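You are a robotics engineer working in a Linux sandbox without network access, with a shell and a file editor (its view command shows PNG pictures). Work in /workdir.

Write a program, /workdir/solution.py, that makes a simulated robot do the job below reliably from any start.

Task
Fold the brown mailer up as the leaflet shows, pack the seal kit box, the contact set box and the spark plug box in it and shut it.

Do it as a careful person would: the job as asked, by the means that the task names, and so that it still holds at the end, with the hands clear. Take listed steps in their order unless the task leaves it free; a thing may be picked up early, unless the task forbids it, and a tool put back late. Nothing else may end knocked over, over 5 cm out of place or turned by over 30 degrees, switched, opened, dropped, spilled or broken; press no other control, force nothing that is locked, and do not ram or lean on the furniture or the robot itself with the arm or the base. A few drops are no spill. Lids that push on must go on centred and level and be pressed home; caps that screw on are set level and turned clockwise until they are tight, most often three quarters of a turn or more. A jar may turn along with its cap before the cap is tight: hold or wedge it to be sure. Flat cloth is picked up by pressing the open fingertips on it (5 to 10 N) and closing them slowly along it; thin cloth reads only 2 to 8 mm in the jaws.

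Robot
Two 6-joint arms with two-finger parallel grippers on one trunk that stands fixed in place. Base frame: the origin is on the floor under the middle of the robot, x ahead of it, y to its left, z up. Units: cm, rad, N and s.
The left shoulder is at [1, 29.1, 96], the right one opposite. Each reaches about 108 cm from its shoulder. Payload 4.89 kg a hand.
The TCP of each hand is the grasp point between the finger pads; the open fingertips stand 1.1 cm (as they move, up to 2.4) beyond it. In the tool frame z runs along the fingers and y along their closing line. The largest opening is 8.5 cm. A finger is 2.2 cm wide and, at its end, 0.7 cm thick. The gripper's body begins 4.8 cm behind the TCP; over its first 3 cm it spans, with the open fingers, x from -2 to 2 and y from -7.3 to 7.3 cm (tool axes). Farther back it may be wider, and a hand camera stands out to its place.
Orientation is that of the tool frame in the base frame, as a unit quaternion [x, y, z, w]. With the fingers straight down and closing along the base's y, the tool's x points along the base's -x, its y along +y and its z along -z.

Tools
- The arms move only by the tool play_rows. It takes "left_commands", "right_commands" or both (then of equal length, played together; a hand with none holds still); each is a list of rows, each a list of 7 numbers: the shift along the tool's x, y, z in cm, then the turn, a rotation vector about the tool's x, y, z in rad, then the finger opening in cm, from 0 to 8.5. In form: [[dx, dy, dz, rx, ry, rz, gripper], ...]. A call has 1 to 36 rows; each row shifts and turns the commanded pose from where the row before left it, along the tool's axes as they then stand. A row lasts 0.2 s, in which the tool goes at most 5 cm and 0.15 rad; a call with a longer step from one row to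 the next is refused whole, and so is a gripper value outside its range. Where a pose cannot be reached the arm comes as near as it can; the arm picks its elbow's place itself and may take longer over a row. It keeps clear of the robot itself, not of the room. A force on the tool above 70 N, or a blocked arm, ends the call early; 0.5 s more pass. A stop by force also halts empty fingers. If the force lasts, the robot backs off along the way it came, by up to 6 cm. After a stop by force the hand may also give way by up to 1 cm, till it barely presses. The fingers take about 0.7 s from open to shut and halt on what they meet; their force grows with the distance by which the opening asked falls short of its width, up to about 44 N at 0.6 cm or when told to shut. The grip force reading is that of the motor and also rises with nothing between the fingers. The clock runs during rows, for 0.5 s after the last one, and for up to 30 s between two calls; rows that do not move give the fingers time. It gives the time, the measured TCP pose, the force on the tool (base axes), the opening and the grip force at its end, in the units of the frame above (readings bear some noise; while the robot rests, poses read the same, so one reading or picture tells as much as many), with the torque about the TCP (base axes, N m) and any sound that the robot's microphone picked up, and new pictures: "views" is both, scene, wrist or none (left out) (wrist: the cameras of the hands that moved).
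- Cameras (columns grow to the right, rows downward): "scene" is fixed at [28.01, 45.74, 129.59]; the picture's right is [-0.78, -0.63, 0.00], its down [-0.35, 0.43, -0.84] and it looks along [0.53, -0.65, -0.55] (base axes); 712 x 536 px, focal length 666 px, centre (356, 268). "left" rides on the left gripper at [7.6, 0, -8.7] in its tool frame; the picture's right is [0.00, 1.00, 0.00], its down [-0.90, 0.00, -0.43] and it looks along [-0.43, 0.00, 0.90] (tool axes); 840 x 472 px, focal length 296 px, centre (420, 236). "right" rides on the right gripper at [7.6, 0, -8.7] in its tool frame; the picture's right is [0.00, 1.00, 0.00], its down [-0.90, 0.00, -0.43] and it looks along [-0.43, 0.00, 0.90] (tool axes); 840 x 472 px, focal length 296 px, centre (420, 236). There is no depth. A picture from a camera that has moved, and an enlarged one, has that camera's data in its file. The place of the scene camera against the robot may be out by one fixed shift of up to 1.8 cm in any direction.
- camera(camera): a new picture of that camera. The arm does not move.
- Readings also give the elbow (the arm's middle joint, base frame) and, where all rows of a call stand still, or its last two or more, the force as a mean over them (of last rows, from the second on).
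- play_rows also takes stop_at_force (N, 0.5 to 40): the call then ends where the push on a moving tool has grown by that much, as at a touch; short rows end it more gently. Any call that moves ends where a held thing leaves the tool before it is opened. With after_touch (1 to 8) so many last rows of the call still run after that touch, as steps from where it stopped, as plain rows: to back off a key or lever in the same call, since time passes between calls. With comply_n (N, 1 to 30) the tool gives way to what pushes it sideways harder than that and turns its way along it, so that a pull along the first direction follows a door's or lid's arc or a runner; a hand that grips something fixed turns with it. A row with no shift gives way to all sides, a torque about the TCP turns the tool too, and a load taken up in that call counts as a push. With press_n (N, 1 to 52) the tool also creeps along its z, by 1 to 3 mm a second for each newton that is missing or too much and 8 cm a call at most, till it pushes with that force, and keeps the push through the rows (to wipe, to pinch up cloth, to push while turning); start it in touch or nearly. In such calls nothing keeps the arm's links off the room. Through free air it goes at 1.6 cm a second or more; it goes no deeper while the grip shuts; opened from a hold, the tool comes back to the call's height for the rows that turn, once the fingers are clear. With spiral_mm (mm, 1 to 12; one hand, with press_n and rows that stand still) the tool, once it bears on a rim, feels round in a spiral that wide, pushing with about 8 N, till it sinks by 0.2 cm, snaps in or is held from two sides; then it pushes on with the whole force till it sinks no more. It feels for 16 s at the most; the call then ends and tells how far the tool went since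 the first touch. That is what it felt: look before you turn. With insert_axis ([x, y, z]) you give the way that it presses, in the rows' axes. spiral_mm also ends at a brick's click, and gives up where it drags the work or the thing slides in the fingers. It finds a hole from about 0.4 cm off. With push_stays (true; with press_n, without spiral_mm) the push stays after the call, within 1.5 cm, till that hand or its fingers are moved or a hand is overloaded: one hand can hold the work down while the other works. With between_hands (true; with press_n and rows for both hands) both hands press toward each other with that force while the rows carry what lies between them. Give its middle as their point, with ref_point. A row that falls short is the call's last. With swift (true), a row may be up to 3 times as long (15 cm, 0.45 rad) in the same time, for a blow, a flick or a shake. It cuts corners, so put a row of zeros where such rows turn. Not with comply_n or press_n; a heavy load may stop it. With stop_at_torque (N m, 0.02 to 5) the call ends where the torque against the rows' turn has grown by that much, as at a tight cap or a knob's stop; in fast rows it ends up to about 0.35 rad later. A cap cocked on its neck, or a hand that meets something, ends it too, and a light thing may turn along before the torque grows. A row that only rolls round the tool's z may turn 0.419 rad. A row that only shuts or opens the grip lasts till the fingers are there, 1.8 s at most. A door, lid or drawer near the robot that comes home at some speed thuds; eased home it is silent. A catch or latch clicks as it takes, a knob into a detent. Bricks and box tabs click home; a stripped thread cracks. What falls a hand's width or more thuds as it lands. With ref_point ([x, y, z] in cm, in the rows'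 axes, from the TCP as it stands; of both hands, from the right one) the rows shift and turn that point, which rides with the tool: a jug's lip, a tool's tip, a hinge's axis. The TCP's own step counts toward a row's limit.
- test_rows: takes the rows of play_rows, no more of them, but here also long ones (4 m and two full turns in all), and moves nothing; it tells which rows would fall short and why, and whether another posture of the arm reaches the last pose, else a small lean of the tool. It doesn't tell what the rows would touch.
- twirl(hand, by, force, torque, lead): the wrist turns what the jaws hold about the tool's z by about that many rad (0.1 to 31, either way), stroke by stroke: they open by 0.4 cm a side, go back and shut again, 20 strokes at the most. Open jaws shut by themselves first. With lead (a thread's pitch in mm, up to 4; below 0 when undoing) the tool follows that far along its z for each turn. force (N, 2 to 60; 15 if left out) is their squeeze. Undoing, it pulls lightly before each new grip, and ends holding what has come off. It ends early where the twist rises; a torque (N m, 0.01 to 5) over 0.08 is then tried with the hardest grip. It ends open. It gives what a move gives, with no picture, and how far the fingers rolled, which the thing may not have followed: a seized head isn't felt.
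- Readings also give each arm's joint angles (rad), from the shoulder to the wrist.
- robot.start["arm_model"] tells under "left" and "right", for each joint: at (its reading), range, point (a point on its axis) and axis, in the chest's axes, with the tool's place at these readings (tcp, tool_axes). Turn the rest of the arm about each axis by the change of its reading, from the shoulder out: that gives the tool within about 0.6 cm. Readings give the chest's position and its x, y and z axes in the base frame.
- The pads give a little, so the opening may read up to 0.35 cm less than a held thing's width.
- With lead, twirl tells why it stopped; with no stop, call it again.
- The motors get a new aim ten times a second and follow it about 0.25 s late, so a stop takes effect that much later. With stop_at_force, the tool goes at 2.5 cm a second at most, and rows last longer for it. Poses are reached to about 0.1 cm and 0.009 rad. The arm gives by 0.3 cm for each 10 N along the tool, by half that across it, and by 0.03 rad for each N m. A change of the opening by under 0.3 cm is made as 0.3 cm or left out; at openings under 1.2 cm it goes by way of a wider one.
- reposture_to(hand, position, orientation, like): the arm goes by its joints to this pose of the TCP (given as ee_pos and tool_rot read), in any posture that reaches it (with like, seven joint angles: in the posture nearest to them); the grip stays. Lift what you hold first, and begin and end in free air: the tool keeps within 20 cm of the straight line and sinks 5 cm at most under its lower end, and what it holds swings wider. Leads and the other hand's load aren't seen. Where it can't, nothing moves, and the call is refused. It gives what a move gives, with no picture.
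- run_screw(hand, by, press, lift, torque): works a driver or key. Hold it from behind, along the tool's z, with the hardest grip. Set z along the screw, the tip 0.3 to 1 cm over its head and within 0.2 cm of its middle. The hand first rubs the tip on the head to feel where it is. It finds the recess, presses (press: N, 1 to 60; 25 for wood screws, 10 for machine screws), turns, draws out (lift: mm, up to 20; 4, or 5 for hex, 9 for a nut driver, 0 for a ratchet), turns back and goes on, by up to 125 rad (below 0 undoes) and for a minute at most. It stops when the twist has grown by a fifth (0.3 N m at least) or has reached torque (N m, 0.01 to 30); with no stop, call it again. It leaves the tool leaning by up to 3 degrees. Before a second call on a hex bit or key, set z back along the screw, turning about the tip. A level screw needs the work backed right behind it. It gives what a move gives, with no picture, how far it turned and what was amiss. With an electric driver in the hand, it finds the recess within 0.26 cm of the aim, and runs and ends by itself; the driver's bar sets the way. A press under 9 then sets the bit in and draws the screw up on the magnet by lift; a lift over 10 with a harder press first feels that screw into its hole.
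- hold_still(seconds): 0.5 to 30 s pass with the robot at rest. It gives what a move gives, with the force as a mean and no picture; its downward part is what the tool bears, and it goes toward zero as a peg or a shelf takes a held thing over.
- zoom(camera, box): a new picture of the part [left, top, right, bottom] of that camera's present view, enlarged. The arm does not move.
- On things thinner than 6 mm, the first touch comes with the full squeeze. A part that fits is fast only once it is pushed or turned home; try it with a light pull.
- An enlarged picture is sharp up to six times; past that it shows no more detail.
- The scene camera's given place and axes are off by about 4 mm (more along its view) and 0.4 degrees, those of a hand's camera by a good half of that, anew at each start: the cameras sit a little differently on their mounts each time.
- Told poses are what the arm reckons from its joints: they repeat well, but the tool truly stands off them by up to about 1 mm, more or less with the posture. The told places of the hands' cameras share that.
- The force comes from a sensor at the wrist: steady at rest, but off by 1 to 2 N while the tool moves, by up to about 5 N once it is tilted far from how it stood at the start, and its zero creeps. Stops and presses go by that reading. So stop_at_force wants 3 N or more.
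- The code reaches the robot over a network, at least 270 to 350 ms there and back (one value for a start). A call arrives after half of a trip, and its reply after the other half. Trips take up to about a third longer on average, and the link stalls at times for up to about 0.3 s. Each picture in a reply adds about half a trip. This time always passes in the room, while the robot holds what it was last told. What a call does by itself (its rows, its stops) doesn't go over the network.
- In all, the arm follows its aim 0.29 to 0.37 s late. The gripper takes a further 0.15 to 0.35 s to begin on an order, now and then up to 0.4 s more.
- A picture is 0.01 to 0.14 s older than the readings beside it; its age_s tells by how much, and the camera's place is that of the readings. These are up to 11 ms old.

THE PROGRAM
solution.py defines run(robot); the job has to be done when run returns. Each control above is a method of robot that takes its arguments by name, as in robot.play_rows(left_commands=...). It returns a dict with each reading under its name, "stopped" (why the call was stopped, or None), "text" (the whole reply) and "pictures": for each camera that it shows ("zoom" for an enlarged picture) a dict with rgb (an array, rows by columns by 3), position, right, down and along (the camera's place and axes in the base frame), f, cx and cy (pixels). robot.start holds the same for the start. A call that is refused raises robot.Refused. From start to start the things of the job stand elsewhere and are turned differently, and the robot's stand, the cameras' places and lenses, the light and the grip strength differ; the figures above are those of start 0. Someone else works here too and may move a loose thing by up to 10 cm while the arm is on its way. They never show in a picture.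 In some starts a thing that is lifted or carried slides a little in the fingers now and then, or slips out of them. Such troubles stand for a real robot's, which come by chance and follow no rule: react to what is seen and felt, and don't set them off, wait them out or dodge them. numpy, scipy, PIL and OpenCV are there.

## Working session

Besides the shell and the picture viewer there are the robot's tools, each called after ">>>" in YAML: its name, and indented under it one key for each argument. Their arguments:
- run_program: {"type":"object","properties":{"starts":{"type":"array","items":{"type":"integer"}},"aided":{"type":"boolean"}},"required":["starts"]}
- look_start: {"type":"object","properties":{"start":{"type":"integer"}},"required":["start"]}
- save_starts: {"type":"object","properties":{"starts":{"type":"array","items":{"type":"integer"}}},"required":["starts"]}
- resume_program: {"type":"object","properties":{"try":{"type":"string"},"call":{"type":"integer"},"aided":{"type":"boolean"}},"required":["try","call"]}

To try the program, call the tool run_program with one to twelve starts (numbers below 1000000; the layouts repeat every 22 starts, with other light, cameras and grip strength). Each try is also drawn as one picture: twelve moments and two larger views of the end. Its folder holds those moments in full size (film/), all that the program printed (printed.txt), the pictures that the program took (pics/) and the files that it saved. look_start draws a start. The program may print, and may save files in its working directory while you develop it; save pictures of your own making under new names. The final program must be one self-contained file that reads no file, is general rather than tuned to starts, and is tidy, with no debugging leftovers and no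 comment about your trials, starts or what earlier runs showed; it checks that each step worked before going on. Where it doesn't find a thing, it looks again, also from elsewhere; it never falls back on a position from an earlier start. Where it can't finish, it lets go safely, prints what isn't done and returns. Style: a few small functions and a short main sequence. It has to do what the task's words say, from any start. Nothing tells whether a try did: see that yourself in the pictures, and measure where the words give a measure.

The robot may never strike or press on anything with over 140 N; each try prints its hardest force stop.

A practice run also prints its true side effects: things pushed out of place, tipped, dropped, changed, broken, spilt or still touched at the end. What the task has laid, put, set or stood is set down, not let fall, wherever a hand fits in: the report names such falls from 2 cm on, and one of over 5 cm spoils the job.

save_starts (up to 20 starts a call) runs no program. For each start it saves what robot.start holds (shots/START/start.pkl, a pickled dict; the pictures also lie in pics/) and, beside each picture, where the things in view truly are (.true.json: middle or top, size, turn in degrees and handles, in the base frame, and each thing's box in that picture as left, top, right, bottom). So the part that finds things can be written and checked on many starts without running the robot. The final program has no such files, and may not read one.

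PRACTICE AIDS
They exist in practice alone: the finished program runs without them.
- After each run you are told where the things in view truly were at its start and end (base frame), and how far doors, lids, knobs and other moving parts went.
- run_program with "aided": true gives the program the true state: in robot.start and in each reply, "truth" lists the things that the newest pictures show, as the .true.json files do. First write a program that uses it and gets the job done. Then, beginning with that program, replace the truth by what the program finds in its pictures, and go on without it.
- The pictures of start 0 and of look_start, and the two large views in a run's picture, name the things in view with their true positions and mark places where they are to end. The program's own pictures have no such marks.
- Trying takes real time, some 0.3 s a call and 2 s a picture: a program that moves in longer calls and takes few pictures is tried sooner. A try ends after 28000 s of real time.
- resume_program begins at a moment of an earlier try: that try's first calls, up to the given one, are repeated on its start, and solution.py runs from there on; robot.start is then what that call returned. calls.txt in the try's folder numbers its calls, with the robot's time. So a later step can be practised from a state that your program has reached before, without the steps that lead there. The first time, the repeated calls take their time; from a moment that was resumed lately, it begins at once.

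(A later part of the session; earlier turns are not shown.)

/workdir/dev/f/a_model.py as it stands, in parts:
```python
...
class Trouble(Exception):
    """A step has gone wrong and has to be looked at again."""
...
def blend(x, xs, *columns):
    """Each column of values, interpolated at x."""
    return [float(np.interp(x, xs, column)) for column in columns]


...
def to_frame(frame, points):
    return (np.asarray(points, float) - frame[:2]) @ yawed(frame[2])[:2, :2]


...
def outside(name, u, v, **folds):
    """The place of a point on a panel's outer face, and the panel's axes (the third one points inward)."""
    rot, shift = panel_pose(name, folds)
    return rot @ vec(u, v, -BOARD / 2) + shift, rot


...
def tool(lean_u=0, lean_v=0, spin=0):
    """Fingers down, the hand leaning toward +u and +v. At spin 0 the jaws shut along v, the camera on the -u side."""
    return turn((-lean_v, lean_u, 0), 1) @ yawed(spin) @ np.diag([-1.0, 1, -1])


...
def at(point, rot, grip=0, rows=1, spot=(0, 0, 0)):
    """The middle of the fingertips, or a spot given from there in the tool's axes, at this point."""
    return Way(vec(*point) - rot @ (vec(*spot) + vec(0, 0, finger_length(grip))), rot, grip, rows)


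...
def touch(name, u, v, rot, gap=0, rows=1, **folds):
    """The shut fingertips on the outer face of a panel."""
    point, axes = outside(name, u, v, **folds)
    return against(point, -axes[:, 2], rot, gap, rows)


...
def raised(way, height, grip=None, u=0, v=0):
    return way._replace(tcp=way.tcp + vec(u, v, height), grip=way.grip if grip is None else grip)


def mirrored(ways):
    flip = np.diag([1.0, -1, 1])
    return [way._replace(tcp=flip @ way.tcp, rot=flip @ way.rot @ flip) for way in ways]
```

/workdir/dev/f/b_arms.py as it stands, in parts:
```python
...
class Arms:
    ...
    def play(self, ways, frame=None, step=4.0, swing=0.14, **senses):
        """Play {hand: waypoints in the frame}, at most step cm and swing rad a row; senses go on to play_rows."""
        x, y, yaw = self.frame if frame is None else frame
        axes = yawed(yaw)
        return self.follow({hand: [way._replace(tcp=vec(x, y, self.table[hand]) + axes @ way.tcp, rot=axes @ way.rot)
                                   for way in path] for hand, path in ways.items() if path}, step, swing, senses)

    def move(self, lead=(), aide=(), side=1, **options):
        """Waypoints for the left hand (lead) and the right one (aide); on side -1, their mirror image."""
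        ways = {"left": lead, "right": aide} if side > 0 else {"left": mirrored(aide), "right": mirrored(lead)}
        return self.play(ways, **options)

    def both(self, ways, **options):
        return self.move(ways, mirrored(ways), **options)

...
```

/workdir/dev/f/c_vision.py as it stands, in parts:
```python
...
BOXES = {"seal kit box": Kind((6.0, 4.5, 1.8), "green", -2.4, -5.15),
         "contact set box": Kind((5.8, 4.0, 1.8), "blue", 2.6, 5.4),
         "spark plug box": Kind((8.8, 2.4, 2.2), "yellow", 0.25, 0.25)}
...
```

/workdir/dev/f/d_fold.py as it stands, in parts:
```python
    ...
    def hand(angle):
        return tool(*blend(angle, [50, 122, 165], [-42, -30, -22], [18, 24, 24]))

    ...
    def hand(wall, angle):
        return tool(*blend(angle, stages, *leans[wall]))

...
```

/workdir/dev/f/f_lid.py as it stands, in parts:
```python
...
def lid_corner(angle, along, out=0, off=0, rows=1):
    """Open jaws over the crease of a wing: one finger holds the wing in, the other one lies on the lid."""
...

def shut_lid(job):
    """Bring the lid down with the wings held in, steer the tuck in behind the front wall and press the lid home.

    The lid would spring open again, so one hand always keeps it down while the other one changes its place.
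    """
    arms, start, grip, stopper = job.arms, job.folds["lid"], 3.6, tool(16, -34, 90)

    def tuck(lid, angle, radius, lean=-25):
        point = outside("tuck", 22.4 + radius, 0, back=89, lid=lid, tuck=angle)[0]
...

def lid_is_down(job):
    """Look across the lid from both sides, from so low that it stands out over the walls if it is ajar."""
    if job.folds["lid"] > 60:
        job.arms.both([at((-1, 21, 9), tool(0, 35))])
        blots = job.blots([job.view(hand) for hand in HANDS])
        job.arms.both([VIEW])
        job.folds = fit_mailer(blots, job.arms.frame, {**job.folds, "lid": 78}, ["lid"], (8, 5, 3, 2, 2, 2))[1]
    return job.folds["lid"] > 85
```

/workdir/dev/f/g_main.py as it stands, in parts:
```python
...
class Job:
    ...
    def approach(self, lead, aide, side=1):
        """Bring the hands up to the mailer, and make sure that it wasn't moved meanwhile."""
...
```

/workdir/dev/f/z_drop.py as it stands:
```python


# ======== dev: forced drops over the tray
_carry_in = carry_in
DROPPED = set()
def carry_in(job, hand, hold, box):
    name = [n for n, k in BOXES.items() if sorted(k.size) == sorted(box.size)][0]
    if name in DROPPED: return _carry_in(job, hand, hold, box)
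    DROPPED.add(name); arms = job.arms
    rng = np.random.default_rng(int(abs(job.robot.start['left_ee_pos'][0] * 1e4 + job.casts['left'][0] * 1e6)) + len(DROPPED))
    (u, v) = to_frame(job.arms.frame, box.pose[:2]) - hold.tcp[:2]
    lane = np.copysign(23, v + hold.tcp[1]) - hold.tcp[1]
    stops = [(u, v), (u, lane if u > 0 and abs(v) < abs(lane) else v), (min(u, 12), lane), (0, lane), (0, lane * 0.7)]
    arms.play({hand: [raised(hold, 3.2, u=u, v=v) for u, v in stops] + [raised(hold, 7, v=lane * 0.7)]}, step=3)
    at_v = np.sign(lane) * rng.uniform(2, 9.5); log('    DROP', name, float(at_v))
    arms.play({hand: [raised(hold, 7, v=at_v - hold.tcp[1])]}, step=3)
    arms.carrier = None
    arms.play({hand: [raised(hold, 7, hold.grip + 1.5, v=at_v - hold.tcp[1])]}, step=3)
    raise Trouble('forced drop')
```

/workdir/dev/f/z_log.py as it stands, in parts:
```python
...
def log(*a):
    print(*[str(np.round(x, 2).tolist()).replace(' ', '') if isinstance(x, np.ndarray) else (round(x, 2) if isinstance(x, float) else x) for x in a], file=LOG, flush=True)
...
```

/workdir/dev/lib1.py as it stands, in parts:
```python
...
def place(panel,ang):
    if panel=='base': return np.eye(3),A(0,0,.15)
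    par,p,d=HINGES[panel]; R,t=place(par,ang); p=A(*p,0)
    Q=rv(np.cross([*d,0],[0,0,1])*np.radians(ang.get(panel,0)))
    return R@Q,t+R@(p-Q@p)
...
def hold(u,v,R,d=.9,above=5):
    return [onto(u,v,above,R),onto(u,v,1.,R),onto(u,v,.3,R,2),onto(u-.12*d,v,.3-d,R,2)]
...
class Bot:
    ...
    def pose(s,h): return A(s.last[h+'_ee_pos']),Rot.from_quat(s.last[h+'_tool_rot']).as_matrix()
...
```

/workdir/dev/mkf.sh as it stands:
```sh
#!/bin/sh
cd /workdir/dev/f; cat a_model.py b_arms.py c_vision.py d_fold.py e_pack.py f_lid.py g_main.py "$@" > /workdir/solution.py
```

```bash
cd /workdir/dev; python3 - <<'E'
L = 'f/f_lid.py'
s = open(L).read()
a, b = s.index('def shut_lid'), s.index('def lid_is_down')
s = s[:a] + '''JAWS = 3.6      # the opening at which one finger steers the tuck while the other one lies on the lid
STOPPER = tool(16, -34, 90)


def on_lid(angle, behind, lean, rows=1):
    point = outside("lid", 22.4 - behind, 0, back=89, lid=angle)[0]
    return at(point, tool(lean, 0, -90), JAWS, rows, (0, JAWS / 2, 0))


def backstop(gap, z=3.5, rows=1):
    return touch("back", 5.65 + z, 0, STOPPER, gap, rows, back=89)


def tuck_in(job):
    """Bring the lid down with the wings held in, and steer the tuck in behind the front wall.

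    The lid would spring open again, so one hand always keeps it down while the other one changes its place.
    """
    arms, start = job.arms, job.folds["lid"]

    def tuck(lid, angle, radius, lean=-25):
        point = outside("tuck", 22.4 + radius, 0, back=89, lid=lid, tuck=angle)[0]
        return at(point, tool(lean, 0, -90), JAWS, spot=(0, -JAWS / 2, 0))

    leave = [lid_corner(58, 6.6, 2, 0.3, 2), lid_corner(58, 7, 8, 2)]
    job.approach([lid_corner(start, 9, 9)], mirrored([lid_corner(start, 9, 9)]))
    arms.both([lid_corner(start, 8.3, 3.5)])
    arms.both([lid_corner(start, 8.3)], step=0.5)
    arms.both([lid_corner(a, *blend(a, [-16, 25, 58], [8.3, 6.9, 6.6])) for a in np.linspace(start, 58, 8)[1:]]
              + [lid_corner(58, 6.6, 0.5, rows=2)], step=1, swing=0.1)
    arms.move(leave + [at((-2, 16, 20), tool(0, 20, -90), JAWS), at((-4, 0, 19), tool(-10, 0, -90), JAWS),
                       tuck(42, 56, 2.5, -16)])
    arms.move([tuck(50, 56, 2.6, -20), tuck(57, 60, 2.7)], step=0.7)
    arms.move(aide=mirrored(leave) + [at((12, -12, 10), STOPPER), backstop(2.5, 5), backstop(0.1, rows=3)])
    arms.move([tuck(57, a, 2.7) for a in (78, 90, 104, 117)]
              + [tuck(63, 117, 2.7, -27), tuck(68, 115, 2.4, -27), tuck(73, 110, 2)], step=0.55)


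def shut_lid(job):
    """Tuck the lid in, unless it is only ajar, and press it home against the other hand."""
    arms = job.arms
    if job.folds["lid"] < 66 or job.folds["tuck"] < 80:
        tuck_in(job)
    else:
        job.approach([at((-6, 16, 18), tool(0, 0, -60)), on_lid(55, 2.2, -10)], [at((12, -18, 12), STOPPER)])
        arms.move(aide=[backstop(2.5, 5), backstop(0.1, rows=3)])
    arms.move([on_lid(76, 2.2, -10), on_lid(80, 2, 0), on_lid(86, 1.8, 3), on_lid(94.5, 1.8, 3, 3)], step=0.5, swing=0.1)
    arms.move([at((-5.5, 0, 10), tool(0, 0, -90), JAWS, 4), at((-6, 20, 16), tool())],
              [backstop(2.5, 5, 3), at((10, -18, 14), tool(0, -10, 45))])


''' + s[b:]
open(L, 'w').write(s)

open('f/z_drop.py', 'w').write('''

# ======== dev: one forced drop over the tray
_carry_in = carry_in
DROPPED = []
def carry_in(job, hand, hold, box):
    name = [n for n, k in BOXES.items() if sorted(k.size) == sorted(box.size)][0]
    rng = np.random.default_rng(int(abs(job.robot.start['left_ee_pos'][0] * 1e4 + job.casts['left'][0] * 1e6)))
    if DROPPED or name != list(BOXES)[rng.integers(3)]: return _carry_in(job, hand, hold, box)
    DROPPED.append(name); arms = job.arms
    (u, v) = to_frame(job.arms.frame, box.pose[:2]) - hold.tcp[:2]
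    lane = np.copysign(23, v + hold.tcp[1]) - hold.tcp[1]
    stops = [(u, v), (u, lane if u > 0 and abs(v) < abs(lane) else v), (min(u, 12), lane), (0, lane), (0, lane * 0.7)]
    arms.play({hand: [raised(hold, 3.2, u=u, v=v) for u, v in stops] + [raised(hold, 7, v=lane * 0.7)]}, step=3)
    at_v = np.sign(lane) * rng.uniform(1, 13); log('    DROP', name, float(at_v))
    arms.play({hand: [raised(hold, 7, v=at_v - hold.tcp[1])]}, step=3)
    arms.carrier = None
    arms.play({hand: [raised(hold, 7, hold.grip + 1.5, v=at_v - hold.tcp[1])]}, step=3)
    raise Trouble('forced drop')
''')
open('f/z_log.py', 'a').write('''_lid_is_down = lid_is_down
def lid_is_down(job):
    ok = _lid_is_down(job); log('    LID', ok, float(job.folds['lid'])); return ok
''')
E
./mkf.sh z_log.py; timeout 550 python3 fk2.py 0,5 2>&1 | tail -30
```

```text
  - pack the boxes
  - pack the boxes
  - pack the boxes
  - pack the boxes
  - pack the boxes
  - pack the boxes
NOT DONE pack the boxes
884 tuck_in:15 (16) LIM right j6 0.14
887 tuck_in:20 (21) IK right 1.7 LIM right j6 0.0
The mailer is folded, packed and shut.
t 1440 calls 893 far 96 [ 67.5 -10.3   3.7] 
== start 5
  - move the contact set box out of the way
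  - move the contact set box out of the way
  - move the contact set box out of the way
  - move the contact set box out of the way
  - move the contact set box out of the way
NOT DONE move the contact set box out of the way
  - lay the blank out
  - lay the blank out
  - lay the blank out
  - lay the blank out
  - lay the blank out
  - lay the blank out
NOT DONE lay the blank out
156 calibrate:4 (10) IK right 19.8 LIM right j3 0.0
Not done: 'find the blank' and the steps after it (the right hand fell short of its aim).
157 let_go:10 (2) IK right 19.8 LIM right j3 0.0
158 let_go:15 (6) IK right 38.0 LIM right j3 0.0
t 240 calls 158 far 93 [73.4  4.7 12.8] 
```

```bash
cd /workdir/dev; cat f/z_truth.py
```

```text
# ======== dev: stubs for the offline kinematic check (fk2.py)
EDGES = [57,57,47,47,57,62,57,52,52,57,57,57,57,52,57,42,42,47,52,52,46,52]
MAILERS = [(67.4,-10.3),(66.4,4.2),(60,.1),(60.2,12.8),(70.9,.5),(73.5,4.7),(74.7,1.3),(69.5,6),(65.1,5),(75.5,4.8),(75.7,-7.6),(77.8,-3),(74.2,-10.7),(64.5,8.5),(78.4,17.2),(57.5,-.3),(55.6,2.8),(61.1,11.3),(69.5,13.8),(69.6,-10.5),(76.6,0),(66.4,9)]
def _survey(self):
    self.park(vec(59, 0, 0)); self.arms.frame = self.robot.state()[0]
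    self.edge = EDGES[int(np.argmin([np.hypot(*(self.arms.frame[:2] - m)) for m in MAILERS]))]
    if 'LOOKOUT' in __import__('os').environ:
        with suppress(Trouble): self.find('x')
    for name in BOXES:
        t = self.robot.truth[name]; self.boxes[name] = Box(vec(*t['centre'][:2], t['yaw']), BOXES[name][0])
    self.look()
def find_box(views, kind, edge):
    name = [n for n, k in BOXES.items() if k is kind][0]; job = SPY.job
    if 'pack' in where(): return Box(vec(*to_room(job.arms.frame, (0.4, kind.final)), job.arms.frame[2]), kind.size)
    return job.boxes[name]
def _calibrate(self):
    self.look()
    for way in (at((4, 25, 25), tool(0, 0, -75)), at((12, 21, 25), tool(0, 0, -150))): self.arms.both([way], step=4.8)
    self.arms.both([at((4, 25, 25), tool(0, 0, -75)), VIEW], step=4.8); self.backdrops = 1
def _bare(self, pts):
    return np.all((pts[:, 0] < np.where(pts[:, 1] < -30, 100, max(92, self.edge + 44))) & (np.abs(pts[:, 1]) < 53)) and not any(np.linalg.norm(pts - b.pose[:2], axis=1).min() < 2.5 for b in self.boxes.values())
Job.survey, Job.calibrate, Job.bare = _survey, _calibrate, _bare
Job.view = lambda self, hand, picture=None: None
Job.see = lambda self, views, expected=None: True
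Job.note_boxes = lambda self, views: None
Job.in_place = lambda self: True
```

```bash
cd /workdir/dev; ./mkf.sh z_log.py z_truth.py; timeout 550 python3 fk2.py 0,5 2>&1 | tail -30; ./mkf.sh z_log.py z_drop.py; python3 -c "import ast;ast.parse(open('/workdir/solution.py').read())"
```

```text
NOT DONE pack the boxes
The mailer is folded, packed and shut.
t 869 calls 366 far 96 [65.4 -4.   0. ] 
== start 5
  - move the contact set box out of the way
47 fold_back_wall:11 (22) LIM left j6 0.16
48 fold_back_wall:12 (6) LIM left j6 0.19
52 fold_back_wall:18 (25) LIM left j6 0.12
95 roll_side:30 (16) hands:-0.5@15
96 roll_side:33 (3) hands:-0.5@1
97 roll_side:34 (5) hands:-0.5@0
115 roll_side:30 (16) hands:-0.4@15
116 roll_side:33 (3) hands:-0.5@1
117 roll_side:34 (5) hands:-0.5@0
  - pack the boxes
  - pack the boxes
  - pack the boxes
  - pack the boxes
  - pack the boxes
  - pack the boxes
  - pack the boxes
  - pack the boxes
  - pack the boxes
  - pack the boxes
  - pack the boxes
  - pack the boxes
  - pack the boxes
NOT DONE pack the boxes
The mailer is folded, packed and shut.
t 881 calls 355 far 101 [70.4  4.   0. ] 
```

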